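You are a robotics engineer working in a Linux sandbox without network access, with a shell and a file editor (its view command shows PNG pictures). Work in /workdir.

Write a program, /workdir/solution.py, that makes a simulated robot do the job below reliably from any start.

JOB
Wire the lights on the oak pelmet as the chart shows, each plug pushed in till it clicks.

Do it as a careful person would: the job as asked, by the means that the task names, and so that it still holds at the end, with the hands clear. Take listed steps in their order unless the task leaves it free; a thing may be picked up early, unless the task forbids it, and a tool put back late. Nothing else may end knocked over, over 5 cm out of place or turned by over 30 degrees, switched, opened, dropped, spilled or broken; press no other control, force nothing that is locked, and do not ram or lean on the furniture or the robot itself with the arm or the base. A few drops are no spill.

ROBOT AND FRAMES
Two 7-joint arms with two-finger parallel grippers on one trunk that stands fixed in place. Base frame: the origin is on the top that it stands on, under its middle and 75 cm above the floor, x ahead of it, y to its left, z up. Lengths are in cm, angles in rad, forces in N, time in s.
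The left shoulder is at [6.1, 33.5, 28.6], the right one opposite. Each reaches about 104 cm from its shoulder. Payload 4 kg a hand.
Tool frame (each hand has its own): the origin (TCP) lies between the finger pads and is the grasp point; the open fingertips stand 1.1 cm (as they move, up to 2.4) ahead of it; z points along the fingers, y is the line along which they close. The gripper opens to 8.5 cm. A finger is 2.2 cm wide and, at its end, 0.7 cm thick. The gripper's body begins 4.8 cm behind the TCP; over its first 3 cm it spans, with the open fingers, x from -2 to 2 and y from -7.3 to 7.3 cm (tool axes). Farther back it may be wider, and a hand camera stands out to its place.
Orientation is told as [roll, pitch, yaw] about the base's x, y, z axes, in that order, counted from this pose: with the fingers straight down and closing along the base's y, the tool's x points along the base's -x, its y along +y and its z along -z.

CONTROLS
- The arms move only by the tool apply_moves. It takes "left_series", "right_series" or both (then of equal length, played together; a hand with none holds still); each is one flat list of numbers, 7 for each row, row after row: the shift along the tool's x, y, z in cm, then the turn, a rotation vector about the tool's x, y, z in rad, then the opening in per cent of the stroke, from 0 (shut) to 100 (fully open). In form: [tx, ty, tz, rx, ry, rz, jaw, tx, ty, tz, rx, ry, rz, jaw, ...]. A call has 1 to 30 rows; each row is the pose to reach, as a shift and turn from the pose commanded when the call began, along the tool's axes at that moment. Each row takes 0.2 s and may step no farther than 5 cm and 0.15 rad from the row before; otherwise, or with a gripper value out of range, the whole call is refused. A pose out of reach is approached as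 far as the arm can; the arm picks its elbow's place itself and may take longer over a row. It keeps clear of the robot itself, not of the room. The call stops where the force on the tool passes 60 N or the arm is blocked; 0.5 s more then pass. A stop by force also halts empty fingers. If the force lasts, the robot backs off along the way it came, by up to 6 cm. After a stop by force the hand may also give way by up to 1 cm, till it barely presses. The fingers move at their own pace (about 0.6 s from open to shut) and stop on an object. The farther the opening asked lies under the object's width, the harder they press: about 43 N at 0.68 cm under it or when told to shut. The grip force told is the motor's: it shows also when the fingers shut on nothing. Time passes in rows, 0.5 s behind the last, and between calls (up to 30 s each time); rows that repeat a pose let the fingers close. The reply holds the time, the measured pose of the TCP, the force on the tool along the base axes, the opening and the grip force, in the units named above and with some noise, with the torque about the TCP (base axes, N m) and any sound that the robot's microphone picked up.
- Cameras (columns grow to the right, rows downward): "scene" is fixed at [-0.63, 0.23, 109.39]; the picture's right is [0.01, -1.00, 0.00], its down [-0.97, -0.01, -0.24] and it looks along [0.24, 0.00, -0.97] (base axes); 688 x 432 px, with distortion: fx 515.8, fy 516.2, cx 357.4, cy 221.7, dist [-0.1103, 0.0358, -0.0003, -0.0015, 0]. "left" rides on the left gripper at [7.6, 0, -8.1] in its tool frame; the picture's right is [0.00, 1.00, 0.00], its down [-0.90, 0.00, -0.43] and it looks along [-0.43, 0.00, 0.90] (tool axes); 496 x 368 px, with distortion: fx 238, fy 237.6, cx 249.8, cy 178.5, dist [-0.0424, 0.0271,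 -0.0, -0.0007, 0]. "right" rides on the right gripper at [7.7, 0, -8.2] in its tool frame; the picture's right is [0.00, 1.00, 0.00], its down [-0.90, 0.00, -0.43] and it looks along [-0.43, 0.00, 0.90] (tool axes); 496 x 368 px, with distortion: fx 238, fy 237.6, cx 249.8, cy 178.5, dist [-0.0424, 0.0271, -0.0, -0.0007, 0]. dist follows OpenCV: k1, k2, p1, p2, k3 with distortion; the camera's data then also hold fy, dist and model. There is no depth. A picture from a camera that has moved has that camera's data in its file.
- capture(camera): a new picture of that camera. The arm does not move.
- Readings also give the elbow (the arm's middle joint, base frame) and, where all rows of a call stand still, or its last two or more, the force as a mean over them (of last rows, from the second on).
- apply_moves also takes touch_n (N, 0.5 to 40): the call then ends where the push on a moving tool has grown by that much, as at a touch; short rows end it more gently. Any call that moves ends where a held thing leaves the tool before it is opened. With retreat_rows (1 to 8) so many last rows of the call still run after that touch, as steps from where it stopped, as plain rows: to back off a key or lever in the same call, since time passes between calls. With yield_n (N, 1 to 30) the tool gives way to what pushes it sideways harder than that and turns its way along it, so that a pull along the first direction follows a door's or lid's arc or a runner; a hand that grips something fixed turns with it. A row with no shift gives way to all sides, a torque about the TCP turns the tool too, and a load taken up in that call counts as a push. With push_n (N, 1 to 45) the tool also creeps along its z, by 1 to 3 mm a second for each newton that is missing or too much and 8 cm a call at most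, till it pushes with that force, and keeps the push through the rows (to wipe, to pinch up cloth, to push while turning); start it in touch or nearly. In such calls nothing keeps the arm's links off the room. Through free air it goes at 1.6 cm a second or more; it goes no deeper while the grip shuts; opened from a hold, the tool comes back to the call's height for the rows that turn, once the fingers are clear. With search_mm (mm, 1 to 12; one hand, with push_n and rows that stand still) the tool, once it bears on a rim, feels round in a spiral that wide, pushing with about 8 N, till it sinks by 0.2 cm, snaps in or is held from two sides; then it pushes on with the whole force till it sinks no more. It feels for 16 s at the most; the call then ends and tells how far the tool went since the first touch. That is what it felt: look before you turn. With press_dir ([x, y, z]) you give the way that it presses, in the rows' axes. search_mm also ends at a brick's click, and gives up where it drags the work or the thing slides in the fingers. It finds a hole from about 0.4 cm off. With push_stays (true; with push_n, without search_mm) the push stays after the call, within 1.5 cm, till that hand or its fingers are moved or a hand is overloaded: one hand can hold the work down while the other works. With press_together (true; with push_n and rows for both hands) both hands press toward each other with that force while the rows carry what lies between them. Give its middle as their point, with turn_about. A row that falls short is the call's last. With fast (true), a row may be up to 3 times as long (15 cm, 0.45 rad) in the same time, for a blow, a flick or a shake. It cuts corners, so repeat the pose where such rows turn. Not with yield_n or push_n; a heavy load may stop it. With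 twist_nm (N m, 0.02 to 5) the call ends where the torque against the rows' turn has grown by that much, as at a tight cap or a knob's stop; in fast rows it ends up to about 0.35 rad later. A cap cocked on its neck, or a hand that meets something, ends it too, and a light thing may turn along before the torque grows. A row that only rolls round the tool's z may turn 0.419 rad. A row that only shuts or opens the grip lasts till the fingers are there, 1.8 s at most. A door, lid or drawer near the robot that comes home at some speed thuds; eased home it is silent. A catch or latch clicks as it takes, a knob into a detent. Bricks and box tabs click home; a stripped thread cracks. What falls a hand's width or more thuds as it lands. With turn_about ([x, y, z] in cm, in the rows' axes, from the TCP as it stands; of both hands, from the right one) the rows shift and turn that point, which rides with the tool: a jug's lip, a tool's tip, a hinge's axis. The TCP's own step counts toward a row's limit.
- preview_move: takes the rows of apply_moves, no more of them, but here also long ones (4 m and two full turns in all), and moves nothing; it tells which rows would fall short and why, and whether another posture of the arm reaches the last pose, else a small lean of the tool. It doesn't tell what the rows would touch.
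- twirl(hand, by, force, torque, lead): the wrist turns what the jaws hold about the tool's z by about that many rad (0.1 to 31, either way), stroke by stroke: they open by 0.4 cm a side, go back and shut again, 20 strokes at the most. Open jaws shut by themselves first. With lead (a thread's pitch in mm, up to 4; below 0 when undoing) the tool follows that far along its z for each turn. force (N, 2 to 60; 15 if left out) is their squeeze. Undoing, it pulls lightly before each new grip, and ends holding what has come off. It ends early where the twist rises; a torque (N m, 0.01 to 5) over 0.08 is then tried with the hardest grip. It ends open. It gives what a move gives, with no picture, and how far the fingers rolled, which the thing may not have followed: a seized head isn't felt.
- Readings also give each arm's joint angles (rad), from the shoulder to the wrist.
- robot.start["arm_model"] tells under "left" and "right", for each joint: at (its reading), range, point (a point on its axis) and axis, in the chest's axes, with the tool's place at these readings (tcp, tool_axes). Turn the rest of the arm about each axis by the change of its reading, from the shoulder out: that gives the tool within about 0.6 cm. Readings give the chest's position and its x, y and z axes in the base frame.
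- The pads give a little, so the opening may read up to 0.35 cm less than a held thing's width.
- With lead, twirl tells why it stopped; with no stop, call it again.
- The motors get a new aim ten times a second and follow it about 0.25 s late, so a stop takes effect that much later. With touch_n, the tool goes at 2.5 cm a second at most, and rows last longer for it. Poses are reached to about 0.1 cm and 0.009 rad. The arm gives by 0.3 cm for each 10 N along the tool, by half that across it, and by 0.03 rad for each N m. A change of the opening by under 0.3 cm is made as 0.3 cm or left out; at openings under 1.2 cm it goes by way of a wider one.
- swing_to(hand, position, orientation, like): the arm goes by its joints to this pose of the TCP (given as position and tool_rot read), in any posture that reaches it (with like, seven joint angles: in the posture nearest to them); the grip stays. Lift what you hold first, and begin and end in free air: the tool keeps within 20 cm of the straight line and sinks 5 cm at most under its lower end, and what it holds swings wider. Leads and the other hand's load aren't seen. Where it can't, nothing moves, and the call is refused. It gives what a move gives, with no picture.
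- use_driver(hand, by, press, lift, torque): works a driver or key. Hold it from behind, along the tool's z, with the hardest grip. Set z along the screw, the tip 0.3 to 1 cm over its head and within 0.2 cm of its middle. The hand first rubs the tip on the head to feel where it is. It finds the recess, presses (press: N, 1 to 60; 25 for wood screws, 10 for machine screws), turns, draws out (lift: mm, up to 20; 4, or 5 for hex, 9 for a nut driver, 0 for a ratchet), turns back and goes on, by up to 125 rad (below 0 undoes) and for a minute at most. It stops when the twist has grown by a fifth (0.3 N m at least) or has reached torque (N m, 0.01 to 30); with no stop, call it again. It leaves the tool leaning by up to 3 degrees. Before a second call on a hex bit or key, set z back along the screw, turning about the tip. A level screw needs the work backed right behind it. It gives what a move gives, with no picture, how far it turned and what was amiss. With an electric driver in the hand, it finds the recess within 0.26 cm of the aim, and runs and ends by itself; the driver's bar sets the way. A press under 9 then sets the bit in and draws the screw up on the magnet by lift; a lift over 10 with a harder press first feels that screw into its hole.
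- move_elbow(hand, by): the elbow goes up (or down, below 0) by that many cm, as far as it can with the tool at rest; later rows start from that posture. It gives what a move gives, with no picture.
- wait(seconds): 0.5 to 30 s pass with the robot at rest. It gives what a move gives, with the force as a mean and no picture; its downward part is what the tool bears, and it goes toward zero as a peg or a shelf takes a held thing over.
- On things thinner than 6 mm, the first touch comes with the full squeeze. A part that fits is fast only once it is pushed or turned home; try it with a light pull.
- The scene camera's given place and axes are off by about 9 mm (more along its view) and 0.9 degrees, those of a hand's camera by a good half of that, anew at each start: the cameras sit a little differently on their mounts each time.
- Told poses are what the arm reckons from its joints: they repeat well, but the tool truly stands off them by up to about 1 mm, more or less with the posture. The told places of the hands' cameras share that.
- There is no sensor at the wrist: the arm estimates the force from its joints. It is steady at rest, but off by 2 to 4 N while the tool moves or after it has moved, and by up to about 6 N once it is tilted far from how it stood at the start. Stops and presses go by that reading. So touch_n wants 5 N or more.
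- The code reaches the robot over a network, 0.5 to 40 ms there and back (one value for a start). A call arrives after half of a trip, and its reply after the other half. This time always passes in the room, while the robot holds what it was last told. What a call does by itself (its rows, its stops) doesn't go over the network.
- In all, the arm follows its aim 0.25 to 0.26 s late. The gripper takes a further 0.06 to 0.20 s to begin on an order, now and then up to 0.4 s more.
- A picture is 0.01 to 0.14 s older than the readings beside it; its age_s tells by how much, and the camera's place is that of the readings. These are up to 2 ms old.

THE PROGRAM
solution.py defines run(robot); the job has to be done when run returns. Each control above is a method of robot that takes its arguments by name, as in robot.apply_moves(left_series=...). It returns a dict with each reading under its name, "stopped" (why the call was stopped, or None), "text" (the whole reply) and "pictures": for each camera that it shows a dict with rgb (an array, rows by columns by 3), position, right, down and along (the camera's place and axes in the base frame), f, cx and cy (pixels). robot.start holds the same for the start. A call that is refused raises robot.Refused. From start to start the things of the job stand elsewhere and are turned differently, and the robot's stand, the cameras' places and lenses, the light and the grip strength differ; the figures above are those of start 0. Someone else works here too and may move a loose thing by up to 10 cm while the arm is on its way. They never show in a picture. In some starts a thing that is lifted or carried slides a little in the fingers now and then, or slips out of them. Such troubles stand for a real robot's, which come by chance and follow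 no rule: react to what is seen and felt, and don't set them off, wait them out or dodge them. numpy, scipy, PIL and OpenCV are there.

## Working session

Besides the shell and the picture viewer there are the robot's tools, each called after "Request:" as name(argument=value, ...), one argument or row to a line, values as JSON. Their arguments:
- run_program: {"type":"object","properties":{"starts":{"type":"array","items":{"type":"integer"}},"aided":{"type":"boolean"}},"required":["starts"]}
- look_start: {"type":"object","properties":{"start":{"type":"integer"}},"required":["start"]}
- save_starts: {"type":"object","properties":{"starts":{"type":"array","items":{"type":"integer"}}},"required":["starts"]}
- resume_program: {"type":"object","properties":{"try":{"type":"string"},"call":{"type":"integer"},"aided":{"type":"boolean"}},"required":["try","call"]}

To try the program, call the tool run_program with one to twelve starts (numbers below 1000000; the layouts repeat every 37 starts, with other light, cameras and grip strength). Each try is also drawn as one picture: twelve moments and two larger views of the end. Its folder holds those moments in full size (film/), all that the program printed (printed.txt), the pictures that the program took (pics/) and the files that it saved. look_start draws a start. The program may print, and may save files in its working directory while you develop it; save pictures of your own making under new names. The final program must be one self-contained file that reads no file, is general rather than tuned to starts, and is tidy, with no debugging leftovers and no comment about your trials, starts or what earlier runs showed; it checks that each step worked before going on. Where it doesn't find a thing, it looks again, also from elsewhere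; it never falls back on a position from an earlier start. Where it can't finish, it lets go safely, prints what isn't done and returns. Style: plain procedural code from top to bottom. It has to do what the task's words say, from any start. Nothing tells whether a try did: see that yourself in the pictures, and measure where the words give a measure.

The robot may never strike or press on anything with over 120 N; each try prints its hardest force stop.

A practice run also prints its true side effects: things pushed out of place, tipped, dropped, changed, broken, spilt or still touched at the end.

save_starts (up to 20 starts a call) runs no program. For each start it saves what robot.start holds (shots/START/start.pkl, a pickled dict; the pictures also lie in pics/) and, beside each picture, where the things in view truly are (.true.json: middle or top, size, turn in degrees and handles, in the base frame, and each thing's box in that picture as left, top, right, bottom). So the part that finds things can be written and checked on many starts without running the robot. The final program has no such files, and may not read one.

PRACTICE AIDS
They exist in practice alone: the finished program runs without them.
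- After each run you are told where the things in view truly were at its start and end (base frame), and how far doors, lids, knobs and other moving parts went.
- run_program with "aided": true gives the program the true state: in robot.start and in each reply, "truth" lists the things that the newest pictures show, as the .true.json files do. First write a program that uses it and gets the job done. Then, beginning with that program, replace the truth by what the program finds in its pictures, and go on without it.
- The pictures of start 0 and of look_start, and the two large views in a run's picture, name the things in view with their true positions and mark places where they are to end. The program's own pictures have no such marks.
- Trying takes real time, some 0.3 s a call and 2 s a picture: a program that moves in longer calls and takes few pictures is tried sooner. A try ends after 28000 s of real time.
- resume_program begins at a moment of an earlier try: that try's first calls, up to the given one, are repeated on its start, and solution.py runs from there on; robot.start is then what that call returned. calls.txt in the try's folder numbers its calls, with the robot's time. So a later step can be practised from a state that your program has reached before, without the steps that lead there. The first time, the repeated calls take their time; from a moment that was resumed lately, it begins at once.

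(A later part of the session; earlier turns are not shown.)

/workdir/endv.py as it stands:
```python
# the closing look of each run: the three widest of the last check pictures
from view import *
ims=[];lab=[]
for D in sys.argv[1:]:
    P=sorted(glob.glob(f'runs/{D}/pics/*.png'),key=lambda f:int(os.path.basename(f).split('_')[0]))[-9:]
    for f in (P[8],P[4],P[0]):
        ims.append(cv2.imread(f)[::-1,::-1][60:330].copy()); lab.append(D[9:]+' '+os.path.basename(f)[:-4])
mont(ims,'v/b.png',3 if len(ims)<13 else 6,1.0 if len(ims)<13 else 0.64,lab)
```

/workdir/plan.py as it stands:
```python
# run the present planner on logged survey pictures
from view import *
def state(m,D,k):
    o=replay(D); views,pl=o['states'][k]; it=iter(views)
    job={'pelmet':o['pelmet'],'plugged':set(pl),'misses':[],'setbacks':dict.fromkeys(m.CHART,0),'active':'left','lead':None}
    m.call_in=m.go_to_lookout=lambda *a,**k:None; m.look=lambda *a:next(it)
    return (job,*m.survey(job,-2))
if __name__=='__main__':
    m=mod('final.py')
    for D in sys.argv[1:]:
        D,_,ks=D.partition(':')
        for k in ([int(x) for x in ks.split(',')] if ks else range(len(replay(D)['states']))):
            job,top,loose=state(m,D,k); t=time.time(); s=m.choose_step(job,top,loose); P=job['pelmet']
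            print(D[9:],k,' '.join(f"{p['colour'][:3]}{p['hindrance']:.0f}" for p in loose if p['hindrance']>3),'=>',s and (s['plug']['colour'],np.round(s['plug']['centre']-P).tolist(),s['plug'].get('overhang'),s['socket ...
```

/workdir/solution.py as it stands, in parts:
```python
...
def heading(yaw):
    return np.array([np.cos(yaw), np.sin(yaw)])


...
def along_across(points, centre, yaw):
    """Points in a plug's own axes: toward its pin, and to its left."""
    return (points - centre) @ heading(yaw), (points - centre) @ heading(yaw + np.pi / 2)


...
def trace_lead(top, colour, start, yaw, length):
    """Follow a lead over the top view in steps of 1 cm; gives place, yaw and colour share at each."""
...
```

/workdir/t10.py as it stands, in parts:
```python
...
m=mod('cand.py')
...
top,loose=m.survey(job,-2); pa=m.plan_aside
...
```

```bash
cd /workdir; md5sum solution.py good_24of24.py runs/031_start323/solution.py; cat >> t10.py <<'EOF'
p=[q for q in loose if q['colour']=='white' and q['centre'][1]>0][0]
c,y=p['centre'],p['yaw']
path=[(c+a*m.heading(y),y+np.pi,1.0) for a in (1,0,-1,-2)]+m.trace_lead(top,'white',c-2*m.heading(y),y+np.pi,14)
print([tuple(q[0].round().astype(int).tolist()) for q in path])
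lead=top['shares']['red']>0.2; pts=top['points'][lead]; pcs=cv2.connectedComponents(lead.astype(np.uint8))[1][lead]
u,v=np.stack([m.along_across(pts,a,b) for a,b,_ in path[:-4]],axis=1); bs=(abs(u)<0.7)&(abs(abs(v)-1.2)<0.4)
for s in (1,-1): z=pcs[np.any(bs&(s*v>0),axis=0)]; print(s,len(z),set(z.tolist()))
EOF
python3 t10.py | tail -3
```

```text
997109d9de9cf4f3e1be28b4193eb419  solution.py
997109d9de9cf4f3e1be28b4193eb419  good_24of24.py
997109d9de9cf4f3e1be28b4193eb419  runs/031_start323/solution.py
[(34, 3), (33, 3), (32, 3), (31, 3), (31, 3), (30, 3), (29, 3), (28, 3), (27, 3), (26, 3), (25, 3), (24, 3), (23, 2), (22, 2), (22, 1), (21, 0), (20, -1), (20, -1), (20, -2)]
1 0 set()
-1 0 set()
```

```bash
cd /workdir; cp src_031/*.py src/; rm cand.py; cat src/a_base.py src/b_see.py src/c_plan.py src/d_act.py | grep -v '# DBG$' | cmp - solution.py && echo "sources match solution.py"
```

```text
sources match solution.py
```

Request:
run_program(
  starts=[324,325,326,327,328,329,330,331,332,333,334,336],
)

```text
start 324: the program ran to its end; ended at 577 s after 401 calls; force stops 0; side effects: none; picture: runs/032_start324/film.png
truly, at the start (base frame, cm): black lead middle [29.9, 26.3, 0.7]; black plug middle [34.8, 23.1, 0.7], turned -85.0 degrees; red lead middle [24.7, 1.3, 0.3]; red plug middle [31.3, 7.1, 0.7], turned -76.0 degrees; red plug middle [33.3, -0.7, 0.7], turned -76.0 degrees; white lead middle [17.0, -6.9, 0.3]; white plug middle [23.6, 2.6, 0.7], turned -75.0 degrees; white plug middle [27.4, -11.9, 0.7], turned -75.0 degrees; blue lead middle [19.1, -31.5, 0.3]; blue plug middle [28.4, -22.9, 0.7], turned -89.0 degrees; blue plug middle [28.6, -39.9, 0.7], turned -90.0 degrees; yellow lead middle [21.4, -42.1,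 0.3]; yellow plug middle [27.7, -36.1, 0.7], turned -74.0 degrees; yellow plug middle [29.9, -43.8, 0.7], turned -74.0 degrees; note clip middle [42.6, -50.0, 3.4], turned -90.0 degrees; note clip middle [42.6, -55.0, 3.4], turned -90.0 degrees
truly, at the end (base frame, cm): black lead middle [31.3, 23.5, 1.5]; black plug middle [38.1, 19.3, 3.1], turned -90.0 degrees; red lead middle [30.6, -2.4, 1.9]; red plug middle [38.1, 2.5, 3.1], turned -90.0 degrees; red plug middle [38.1, -7.3, 3.1], turned -90.0 degrees; white lead middle [30.0, 5.9, 1.9]; white plug middle [38.1, 15.7, 3.1], turned -90.0 degrees; white plug middle [38.1, -3.9, 3.1], turned -90.0 degrees; blue lead middle [31.7, -28.3, 1.8]; blue plug middle [38.1, -14.1, 3.1], turned -89.0 degrees; blue plug middle [38.1, -42.5, 3.1], turned -90.0 degrees; yellow lead middle [30.5, -15.6, 2.2]; yellow plug middle [38.1, -10.7, 3.1], turned -90.0 degrees; yellow plug middle [38.1, -20.5, 3.1], turned -90.0 degrees; coin cup middle [32.1, -58.7, 2.7], turned -92.0 degrees; coin cup middle [23.5, -58.7, 2.7], turned -87.0 degrees
Done: all nine plugs are seen to be home.

start 325: the program ran to its end; ended at 628 s after 381 calls; force stops 0; side effects: none; picture: runs/032_start325/film.png
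truly, at the start (base frame, cm): black lead middle [29.0, 32.8, 0.7]; black plug middle [31.5, 28.3, 0.7], turned -98.0 degrees; red lead middle [19.0, 15.4, 0.3]; red plug middle [27.0, 19.0, 0.7], turned -93.0 degrees; red plug middle [26.5, 11.0, 0.7], turned -93.0 degrees; white lead middle [15.6, -7.0, 0.3]; white plug middle [24.4, 0.6, 0.7], turned -89.0 degrees; white plug middle [24.6, -14.4, 0.7], turned -89.0 degrees; blue lead middle [17.5, -28.2, 0.4]; blue plug middle [25.8, -18.6, 0.7], turned -82.0 degrees; blue plug middle [27.8, -35.5, 0.7], turned -84.0 degrees; yellow lead middle [23.1, -35.0, 0.3]; yellow plug middle [31.1, -31.5, 0.7], turned -94.0 degrees; yellow plug middle [30.6, -39.5, 0.7], turned -93.0 degrees; wiring chart middle [63.1, 24.8, 12.1], turned -91.0 degrees; note clip middle [42.6, -45.0, 3.4], turned -90.0 degrees
truly, at the end (base frame, cm): black lead middle [31.4, 28.6, 1.5]; black plug middle [38.1, 24.3, 3.1], turned -90.0 degrees; red lead middle [30.6, 2.6, 1.7]; red plug middle [38.1, 7.5, 3.1], turned -90.0 degrees; red plug middle [38.1, -2.3, 3.1], turned -90.0 degrees; white lead middle [30.2, 10.9, 1.4]; white plug middle [38.1, 20.7, 3.1], turned -90.0 degrees; white plug middle [38.1, 1.1, 3.1], turned -90.0 degrees; blue lead middle [31.9, -23.4, 1.4]; blue plug middle [38.1, -9.1, 3.0], turned -90.0 degrees; blue plug middle [38.1, -37.5, 3.1], turned -90.0 degrees; yellow lead middle [30.8, -10.7, 1.5]; yellow plug middle [38.1, -5.7, 3.1], turned -90.0 degrees; coin cup middle [32.1, -60.9, 2.7], turned -89.0 degrees; coin cup middle [32.1, -53.7, 2.7], turned -92.0 degrees; coin cup middle [23.5, -60.9, 2.7], turned -90.0 degrees
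Done: all nine plugs are seen to be home.

start 326: the program ran to its end; ended at 606 s after 393 calls; force stops 0; side effects: none; picture: runs/032_start326/film.png
truly, at the start (base frame, cm): black lead middle [24.0, 30.1, 0.7]; black plug middle [27.2, 24.6, 0.7], turned -93.0 degrees; red lead middle [13.3, 18.1, 0.3]; red plug middle [22.0, 18.2, 0.7], turned -117.0 degrees; red plug middle [18.4, 11.0, 0.7], turned -117.0 degrees; white lead middle [16.5, -6.3, 0.3]; white plug middle [27.8, -3.8, 0.7], turned -118.0 degrees; white plug middle [20.8, -17.0, 0.7], turned -118.0 degrees; blue lead middle [20.6, -22.9, 0.3]; blue plug middle [30.0, -19.7, 0.7], turned -103.0 degrees; blue plug middle [26.2, -36.2, 0.7], turned -103.0 degrees; yellow lead middle [21.4, -36.3, 0.3]; yellow plug middle [28.8, -31.8, 0.7], turned -86.0 degrees; yellow plug middle [29.3, -39.8, 0.7], turned -86.0 degrees; wiring chart middle [55.8, 24.2, 12.1], turned -88.0 degrees; note clip middle [37.6, -45.0, 3.4], turned -90.0 degrees
truly, at the end (base frame, cm): black lead middle [26.3, 28.5, 1.6]; black plug middle [33.1, 24.3, 3.1], turned -90.0 degrees; red lead middle [25.6, 2.6, 1.8]; red plug middle [33.1, 7.5, 3.1], turned -90.0 degrees; red plug middle [33.1, -2.3, 3.1], turned -90.0 degrees; white lead middle [25.1, 10.9, 1.6]; white plug middle [33.1, 20.7, 3.1], turned -90.0 degrees; white plug middle [33.1, 1.1, 3.1], turned -90.0 degrees; blue lead middle [26.9, -22.6, 1.9]; blue plug middle [33.1, -9.1, 3.1], turned -89.0 degrees; blue plug middle [33.1, -37.5, 3.1], turned -90.0 degrees; yellow lead middle [25.8, -10.7, 1.5]; yellow plug middle [33.1, -5.7, 3.1], turned -90.0 degrees; yellow plug middle [33.1, -15.5, 3.1], turned -90.0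 degrees; note clip middle [37.6, -55.0, 3.4], turned -90.0 degrees; brass edge pull middle [35.9, -60.7, 2.3], turned -90.0 degrees
Done: all nine plugs are seen to be home.

start 327: the program ran to its end; ended at 562 s after 372 calls; force stops 0; side effects: none; picture: runs/032_start327/film.png
truly, at the start (base frame, cm): black lead middle [29.6, 41.6, 0.7]; black plug middle [33.7, 37.7, 0.7], turned -90.0 degrees; red lead middle [15.8, 21.0, 0.3]; red plug middle [21.0, 28.0, 0.7], turned -64.0 degrees; red plug middle [24.6, 20.8, 0.7], turned -64.0 degrees; white lead middle [16.1, 1.9, 0.3]; white plug middle [22.9, 11.3, 0.7], turned -76.0 degrees; white plug middle [26.4, -3.3, 0.7], turned -76.0 degrees; blue lead middle [17.4, -19.1, 0.3]; blue plug middle [26.6, -10.4, 0.7], turned -89.0 degrees; blue plug middle [27.0, -27.4, 0.7], turned -89.0 degrees; yellow lead middle [25.5, -19.9, 0.3]; yellow plug middle [32.0, -14.0, 0.7], turned -75.0 degrees; yellow plug middle [34.0, -21.7, 0.7], turned -75.0 degrees; note clip middle [42.6, -35.0, 3.4], turned -90.0 degrees; wiring chart middle [60.0, 34.5, 12.1], turned -93.0 degrees
truly, at the end (base frame, cm): black lead middle [31.4, 38.5, 1.5]; black plug middle [38.1, 34.3, 3.1], turned -90.0 degrees; red lead middle [30.6, 12.6, 1.9]; red plug middle [38.1, 17.5, 3.1], turned -90.0 degrees; red plug middle [38.1, 7.7, 3.1], turned -90.0 degrees; white lead middle [30.0, 20.9, 1.9]; white plug middle [38.1, 30.7, 3.1], turned -90.0 degrees; white plug middle [38.1, 11.1, 3.1], turned -90.0 degrees; blue lead middle [31.8, -13.3, 1.8]; blue plug middle [38.1, 0.9, 3.1], turned -90.0 degrees; blue plug middle [38.1, -27.5, 3.1], turned -91.0 degrees; yellow lead middle [30.6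, -0.7, 1.7]; yellow plug middle [38.0, 4.3, 3.1], turned -90.0 degrees; yellow plug middle [38.1, -5.5, 3.1], turned -90.0 degrees; coin cup middle [32.1, -50.9, 2.7], turned -89.0 degrees; coin cup middle [23.5, -50.9, 2.7], turned -90.0 degrees
Done: all nine plugs are seen to be home.

start 328: the program ran to its end; ended at 588 s after 407 calls; force stops 0; side effects: none; picture: runs/032_start328/film.png
truly, at the start (base frame, cm): black lead middle [28.8, 32.2, 0.7]; black plug middle [31.3, 28.0, 0.7], turned -90.0 degrees; red lead middle [23.4, 15.5, 0.3]; red plug middle [30.8, 20.1, 0.7], turned -85.0 degrees; red plug middle [31.5, 12.1, 0.7], turned -85.0 degrees; white lead middle [19.9, 2.1, 0.3]; white plug middle [31.1, 5.3, 0.7], turned -115.0 degrees; white plug middle [24.9, -8.4, 0.7], turned -115.0 degrees; blue lead middle [16.8, -27.5, 0.3]; blue plug middle [27.2, -20.4, 0.7], turned -98.0 degrees; blue plug middle [24.9, -37.2, 0.7], turned -98.0 degrees; yellow lead middle [27.4, -35.1, 0.3]; yellow plug middle [35.1, -30.2, 0.7], turned -89.0 degrees; yellow plug middle [35.3, -38.2, 0.7], turned -89.0 degrees; note clip middle [42.6, -45.0, 3.4], turned -90.0 degrees; upstand sample middle [73.0, -35.0, 12.5], turned 180.0 degrees
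truly, at the end (base frame, cm): black lead middle [31.4, 28.6, 1.6]; black plug middle [38.1, 24.3, 3.1], turned -90.0 degrees; red lead middle [30.5, 2.6, 1.9]; red plug middle [38.1, 7.5, 3.1], turned -90.0 degrees; red plug middle [38.1, -2.3, 3.1], turned -90.0 degrees; white lead middle [30.0, 10.9, 1.9]; white plug middle [38.1, 20.7, 3.1], turned -90.0 degrees; white plug middle [38.1, 1.1, 3.1], turned -90.0 degrees; blue lead middle [31.7, -23.3, 1.8]; blue plug middle [38.1, -9.1, 3.1], turned -89.0 degrees; blue plug middle [38.1, -37.5, 3.1], turned -90.0 degrees; yellow lead middle [30.5, -11.2, 2.2]; yellow plug middle [38.1, -5.7, 3.1], turned -90.0 degrees; yellow plug middle [38.1, -15.5, 3.1], turned -90.0 degrees; coin cup middle [32.1, -60.9, 2.7], turned -89.0 degrees; coin cup middle [32.1, -53.7, 2.7], turned -92.0 degrees
Done: all nine plugs are seen to be home.

start 329: the program ran to its end; ended at 564 s after 378 calls; force stops 0; side effects: none; picture: runs/032_start329/film.png
truly, at the start (base frame, cm): black lead middle [24.8, 33.0, 0.7]; black plug middle [29.0, 26.2, 0.7], turned -93.0 degrees; red lead middle [11.1, 20.3, 0.3]; red plug middle [18.7, 24.7, 0.7], turned -87.0 degrees; red plug middle [19.1, 16.7, 0.7], turned -87.0 degrees; white lead middle [19.8, -4.4, 0.3]; white plug middle [27.1, 4.6, 0.7], turned -80.0 degrees; white plug middle [29.8, -10.2, 0.7], turned -80.0 degrees; blue lead middle [16.2, -19.8, 0.3]; blue plug middle [27.5, -14.3, 0.7], turned -107.0 degrees; blue plug middle [22.7, -30.6, 0.7], turned -106.0 degrees; yellow lead middle [22.3, -25.4, 0.3]; yellow plug middle [30.2, -21.7, 0.7], turned -93.0 degrees; yellow plug middle [29.9, -29.7, 0.7], turned -93.0 degrees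; upstand sample middle [68.0, -30.0, 12.5], turned -180.0 degrees; wiring chart middle [57.4, 29.5, 12.1], turned -90.0 degrees
truly, at the end (base frame, cm): black lead middle [26.3, 33.7, 1.5]; black plug middle [33.1, 29.3, 3.1], turned -90.0 degrees; red lead middle [25.6, 7.6, 1.8]; red plug middle [33.1, 12.5, 3.1], turned -90.0 degrees; red plug middle [33.1, 2.7, 3.1], turned -90.0 degrees; white lead middle [25.2, 15.9, 1.5]; white plug middle [33.1, 25.7, 3.1], turned -90.0 degrees; white plug middle [33.1, 6.1, 3.1], turned -90.0 degrees; blue lead middle [26.7, -18.3, 1.8]; blue plug middle [33.1, -4.1, 3.1], turned -89.0 degrees; blue plug middle [33.1, -32.5, 3.1], turned -90.0 degrees; yellow lead middle [25.8, -5.6, 1.6]; yellow plug middle [33.1, -0.7, 3.1], turned -90.0 degrees; yellow plug middle [33.1, -10.5, 3.2], turned -90.0 degrees; brass edge pull middle [35.9, -55.7, 2.3], turned -90.0 degrees; coin cup middle [27.1, -55.9, 2.7], turned -89.0 degrees
Done: all nine plugs are seen to be home.

start 330: the program ran to its end; ended at 529 s after 364 calls; force stops 0; side effects: none; picture: runs/032_start330/film.png
truly, at the start (base frame, cm): black lead middle [24.6, 33.3, 0.7]; black plug middle [28.7, 27.5, 0.7], turned -85.0 degrees; red lead middle [12.4, 21.3, 0.3]; red plug middle [20.5, 24.8, 0.7], turned -94.0 degrees; red plug middle [19.9, 16.8, 0.7], turned -94.0 degrees; white lead middle [14.7, 6.6, 0.3]; white plug middle [25.0, 12.0, 0.7], turned -103.0 degrees; white plug middle [21.6, -2.6, 0.7], turned -103.0 degrees; blue lead middle [17.0, -14.4, 0.3]; blue plug middle [26.8, -6.4, 0.7], turned -93.0 degrees; blue plug middle [25.8, -23.4, 0.7], turned -93.0 degrees; yellow lead middle [16.8,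 -35.2, 0.3]; yellow plug middle [22.4, -28.6, 0.7], turned -67.0 degrees; yellow plug middle [25.6, -36.0, 0.7], turned -67.0 degrees; wiring chart middle [57.9, 29.5, 12.1], turned -90.0 degrees; sealant gun middle [67.5, -9.0, 12.6], turned -180.0 degrees
truly, at the end (base frame, cm): black lead middle [26.3, 33.7, 1.5]; black plug middle [33.1, 29.3, 3.1], turned -90.0 degrees; red lead middle [25.6, 7.6, 2.0]; red plug middle [33.1, 12.5, 3.1], turned -90.0 degrees; red plug middle [33.1, 2.7, 3.1], turned -90.0 degrees; white lead middle [25.0, 15.9, 2.0]; white plug middle [33.0, 25.7, 3.1], turned -90.0 degrees; white plug middle [33.1, 6.1, 3.1], turned -90.0 degrees; blue lead middle [26.7, -18.3, 1.8]; blue plug middle [33.1, -4.1, 3.1], turned -89.0 degrees; blue plug middle [33.1, -32.5, 3.1], turned -90.0 degrees; yellow lead middle [25.7, -5.4, 1.6]; yellow plug middle [33.1, -0.7, 3.1], turned -90.0 degrees; yellow plug middle [33.1, -10.5, 3.1], turned -90.0 degrees; brass edge pull middle [35.9, -55.7, 2.3], turned -90.0 degrees; coin cup middle [27.1, -55.9, 2.7], turned -89.0 degrees
Done: all nine plugs are seen to be home.

start 331: the program ran to its end; ended at 607 s after 392 calls; force stops 0; side effects: none; picture: runs/032_start331/film.png
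truly, at the start (base frame, cm): black lead middle [28.8, 27.3, 0.7]; black plug middle [31.1, 23.1, 0.7], turned -89.0 degrees; red lead middle [24.9, 13.0, 0.3]; red plug middle [33.1, 16.1, 0.7], turned -97.0 degrees; red plug middle [32.2, 8.1, 0.7], turned -97.0 degrees; white lead middle [23.3, -15.0, 0.4]; white plug middle [31.7, -7.1, 0.7], turned -86.0 degrees; white plug middle [32.5, -22.0, 0.7], turned -87.0 degrees; blue lead middle [22.9, -24.1, 0.3]; blue plug middle [33.2, -16.7, 0.7], turned -98.0 degrees; blue plug middle [31.1, -33.7, 0.7], turned -96.0 degrees; yellow lead middle [25.5, -41.3, 0.3]; yellow plug middle [33.5, -37.6, 0.7], turned -93.0 degrees; yellow plug middle [33.1, -45.6, 0.7], turned -93.0 degrees; note clip middle [42.6, -50.0, 3.4], turned -90.0 degrees; wiring chart middle [62.8, 19.7, 12.1], turned -88.0 degrees
truly, at the end (base frame, cm): black lead middle [31.4, 23.7, 1.6]; black plug middle [38.1, 19.3, 3.1], turned -90.0 degrees; red lead middle [30.6, -2.3, 1.6]; red plug middle [38.1, 2.5, 3.1], turned -90.0 degrees; red plug middle [38.1, -7.3, 3.1], turned -90.0 degrees; white lead middle [30.1, 5.7, 1.6]; white plug middle [38.1, 15.7, 3.1], turned -90.0 degrees; white plug middle [38.1, -3.9, 3.1], turned -90.0 degrees; blue lead middle [31.7, -28.3, 1.8]; blue plug middle [38.1, -14.1, 3.1], turned -90.0 degrees; blue plug middle [38.1, -42.5, 3.1], turned -90.0 degrees; yellow lead middle [30.8, -15.6, 1.6]; yellow plug middle [38.1, -10.7, 3.1], turned -90.0 degrees; yellow plug middle [38.1, -20.5, 3.1], turned -90.0 degrees; coin cup middle [32.1, -58.7, 2.7], turned -92.0 degrees; coin cup middle [23.5, -58.7, 2.7], turned -87.0 degrees
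Done: all nine plugs are seen to be home.

start 332: the program ran to its end; ended at 571 s after 373 calls; force stops 0; side effects: none; picture: runs/032_start332/film.png
truly, at the start (base frame, cm): black lead middle [23.5, 35.4, 0.7]; black plug middle [25.6, 30.5, 0.7], turned -83.0 degrees; red lead middle [12.1, 17.9, 0.3]; red plug middle [16.2, 25.6, 0.7], turned -55.0 degrees; red plug middle [20.7, 19.0, 0.7], turned -55.0 degrees; white lead middle [11.9, -1.1, 0.4]; white plug middle [19.8, 7.5, 0.7], turned -83.0 degrees; white plug middle [21.6, -7.5, 0.7], turned -83.0 degrees; blue lead middle [17.8, -11.0, 0.3]; blue plug middle [29.2, -5.6, 0.7], turned -107.0 degrees; blue plug middle [24.3, -21.9, 0.7], turned -107.0 degrees; yellow lead middle [21.6, -29.5, 0.3]; yellow plug middle [29.5, -25.7, 0.7], turned -92.0 degrees; yellow plug middle [29.2, -33.7, 0.7], turned -92.0 degrees; wiring chart middle [54.0, 29.5, 12.1], turned -89.0 degrees; sealant gun middle [67.5, -9.0, 12.6], turned -180.0 degrees
truly, at the end (base frame, cm): black lead middle [26.3, 33.7, 1.6]; black plug middle [33.1, 29.3, 3.1], turned -90.0 degrees; red lead middle [25.5, 7.6, 1.8]; red plug middle [33.1, 12.5, 3.1], turned -90.0 degrees; red plug middle [33.0, 2.7, 3.1], turned -90.0 degrees; white lead middle [25.2, 15.9, 1.5]; white plug middle [33.1, 25.7, 3.1], turned -90.0 degrees; white plug middle [33.1, 6.1, 3.1], turned -90.0 degrees; blue lead middle [26.9, -18.2, 1.3]; blue plug middle [33.1, -4.1, 3.1], turned -90.0 degrees; blue plug middle [33.1, -32.5, 3.1], turned -90.0 degrees; yellow lead middle [25.8, -5.7, 1.5]; yellow plug middle [33.1, -0.7, 3.1], turned -90.0 degrees; yellow plug middle [33.1, -10.5, 3.1], turned -90.0 degrees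; brass edge pull middle [35.9, -55.7, 2.3], turned -90.0 degrees; coin cup middle [27.1, -55.9, 2.7], turned -89.0 degrees
Done: all nine plugs are seen to be home.

start 333: the program ran to its end; ended at 607 s after 398 calls; force stops 0; side effects: none; picture: runs/032_start333/film.png
truly, at the start (base frame, cm): black lead middle [23.4, 36.2, 0.7]; black plug middle [25.3, 31.5, 0.7], turned -87.0 degrees; red lead middle [11.2, 22.9, 0.3]; red plug middle [19.2, 26.5, 0.7], turned -93.0 degrees; red plug middle [18.7, 18.5, 0.7], turned -93.0 degrees; white lead middle [11.4, -2.1, 0.3]; white plug middle [21.6, 3.3, 0.7], turned -103.0 degrees; white plug middle [18.4, -11.4, 0.7], turned -103.0 degrees; blue lead middle [21.1, -11.4, 0.3]; blue plug middle [30.4, -0.5, 0.7], turned -90.0 degrees; blue plug middle [30.3, -17.5, 0.7], turned -90.0 degrees; yellow lead middle [18.1, -31.1, 0.3]; yellow plug middle [26.0, -27.5, 0.7], turned -93.0 degrees; yellow plug middle [25.6, -35.5, 0.7], turned -93.0 degrees; wiring chart middle [54.0, 29.2, 12.1], turned -89.0 degrees; sealant gun middle [67.5, -9.0, 12.6], turned -180.0 degrees
truly, at the end (base frame, cm): black lead middle [26.3, 33.7, 1.6]; black plug middle [33.1, 29.3, 3.1], turned -90.0 degrees; red lead middle [25.6, 7.6, 1.6]; red plug middle [33.1, 12.5, 3.1], turned -90.0 degrees; red plug middle [33.1, 2.7, 3.0], turned -90.0 degrees; white lead middle [25.2, 15.9, 1.4]; white plug middle [33.1, 25.7, 3.1], turned -90.0 degrees; white plug middle [33.1, 6.1, 3.1], turned -90.0 degrees; blue lead middle [26.6, -19.0, 1.7]; blue plug middle [33.1, -4.1, 3.1], turned -90.0 degrees; blue plug middle [33.1, -32.5, 3.1], turned -90.0 degrees; yellow lead middle [25.7, -5.6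, 1.6]; yellow plug middle [33.1, -0.7, 3.1], turned -90.0 degrees; yellow plug middle [33.0, -10.5, 3.2], turned -90.0 degrees; coin cup middle [27.1, -55.9, 2.7], turned -89.0 degrees; brass edge pull middle [35.9, -55.7, 2.3], turned -90.0 degrees
Done: all nine plugs are seen to be home.

start 334: the program ran to its end; ended at 495 s after 345 calls; force stops 0; side effects: none; picture: runs/032_start334/film.png
truly, at the start (base frame, cm): black lead middle [23.6, 34.3, 0.7]; black plug middle [25.9, 28.3, 0.7], turned -88.0 degrees; red lead middle [21.1, 20.7, 0.3]; red plug middle [28.8, 25.0, 0.7], turned -88.0 degrees; red plug middle [29.1, 17.0, 0.7], turned -88.0 degrees; white lead middle [9.9, 9.3, 0.3]; white plug middle [20.8, 13.4, 0.7], turned -109.0 degrees; white plug middle [15.8, -0.7, 0.7], turned -109.0 degrees; blue lead middle [16.1, -13.9, 0.3]; blue plug middle [23.9, -4.0, 0.7], turned -80.0 degrees; blue plug middle [26.8, -20.7, 0.7], turned -80.0 degrees; yellow lead middle [17.1, -32.4, 0.3]; yellow plug middle [24.5, -27.8, 0.7], turned -85.0 degrees; yellow plug middle [25.2, -35.7, 0.7], turned -85.0 degrees; wiring chart middle [57.9, 29.0, 12.1], turned -90.0 degrees; sealant gun middle [67.5, -9.0, 12.6], turned 180.0 degrees
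truly, at the end (base frame, cm): black lead middle [26.3, 33.7, 1.6]; black plug middle [33.1, 29.3, 3.1], turned -90.0 degrees; red lead middle [25.6, 7.6, 2.0]; red plug middle [33.1, 12.5, 3.2], turned -90.0 degrees; red plug middle [33.1, 2.7, 3.1], turned -90.0 degrees; white lead middle [25.0, 15.8, 2.0]; white plug middle [33.0, 25.7, 3.1], turned -90.0 degrees; white plug middle [33.1, 6.1, 3.1], turned -90.0 degrees; blue lead middle [26.8, -18.3, 1.8]; blue plug middle [33.1, -4.1, 3.1], turned -90.0 degrees; blue plug middle [33.1, -32.5, 3.1], turned -90.0 degrees; yellow lead middle [25.8, -5.7, 1.5]; yellow plug middle [33.1, -0.7, 3.1], turned -90.0 degrees; yellow plug middle [33.1, -10.5, 3.1], turned -90.0 degrees; brass edge pull middle [35.9, -55.7, 2.3], turned -90.0 degrees; coin cup middle [27.1, -55.9, 2.7], turned -89.0 degrees
Done: all nine plugs are seen to be home.

start 336: the program ran to its end; ended at 470 s after 340 calls; force stops 0; side effects: none; picture: runs/032_start336/film.png
truly, at the start (base frame, cm): black lead middle [30.0, 29.8, 0.7]; black plug middle [34.9, 24.6, 0.7], turned -96.0 degrees; red lead middle [24.1, 8.6, 0.3]; red plug middle [32.3, 11.6, 0.7], turned -97.0 degrees; red plug middle [31.3, 3.6, 0.7], turned -97.0 degrees; white lead middle [15.0, -5.3, 0.3]; white plug middle [18.4, 5.8, 0.7], turned -57.0 degrees; white plug middle [26.5, -6.8, 0.7], turned -57.0 degrees; blue lead middle [25.7, -20.3, 0.3]; blue plug middle [35.1, -11.9, 0.7], turned -90.0 degrees; blue plug middle [35.0, -28.9, 0.7], turned -90.0 degrees; yellow lead middle [26.3, -38.6, 0.3]; yellow plug middle [32.8, -32.8, 0.7], turned -76.0 degrees; yellow plug middle [34.8, -40.5, 0.7], turned -76.0 degrees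; wiring chart middle [63.1, 24.6, 12.1], turned -92.0 degrees; sealant gun middle [72.5, -14.0, 12.6], turned -180.0 degrees
truly, at the end (base frame, cm): black lead middle [31.4, 28.4, 1.5]; black plug middle [38.1, 24.3, 3.1], turned -90.0 degrees; red lead middle [30.6, 2.6, 1.9]; red plug middle [38.1, 7.5, 3.1], turned -90.0 degrees; red plug middle [38.1, -2.3, 3.1], turned -90.0 degrees; white lead middle [30.0, 10.9, 1.9]; white plug middle [38.1, 20.7, 3.1], turned -90.0 degrees; white plug middle [38.1, 1.1, 3.1], turned -90.0 degrees; blue lead middle [31.8, -23.3, 1.8]; blue plug middle [38.1, -9.1, 3.1], turned -89.0 degrees; blue plug middle [38.1, -37.5, 3.1], turned -90.0 degrees; yellow lead middle [30.6, -10.7, 2.1]; yellow plug middle [38.1, -5.7, 3.1], turned -90.0 degrees; yellow plug middle [38.1, -15.5, 3.1], turned -90.0 degrees; coin cup middle [32.1, -60.9, 2.7], turned -89.0 degrees; coin cup middle [32.1, -53.7, 2.7], turned -92.0 degrees
Done: all nine plugs are seen to be home.
```

```bash
cd /workdir; python3 endv.py 032_start325; md5sum solution.py runs/030_start300/solution.py runs/032_start336/solution.py
```

```text
997109d9de9cf4f3e1be28b4193eb419  solution.py
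997109d9de9cf4f3e1be28b4193eb419  runs/030_start300/solution.py
997109d9de9cf4f3e1be28b4193eb419  runs/032_start336/solution.py
```

View /workdir/v/b.png

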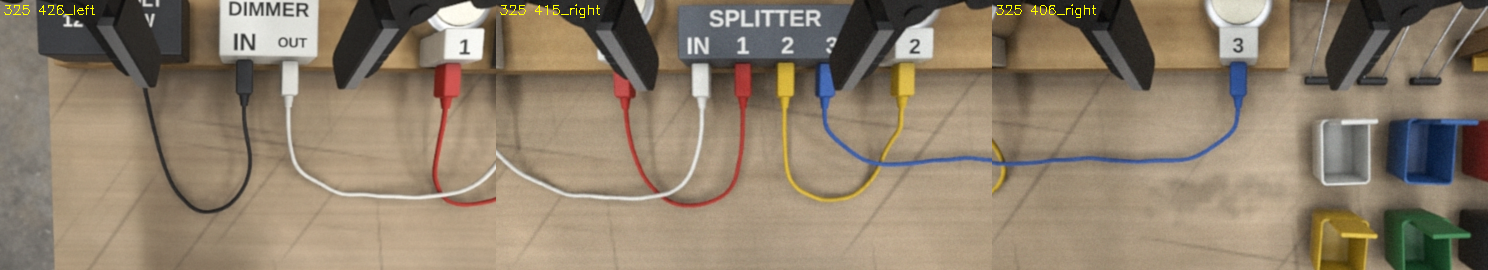

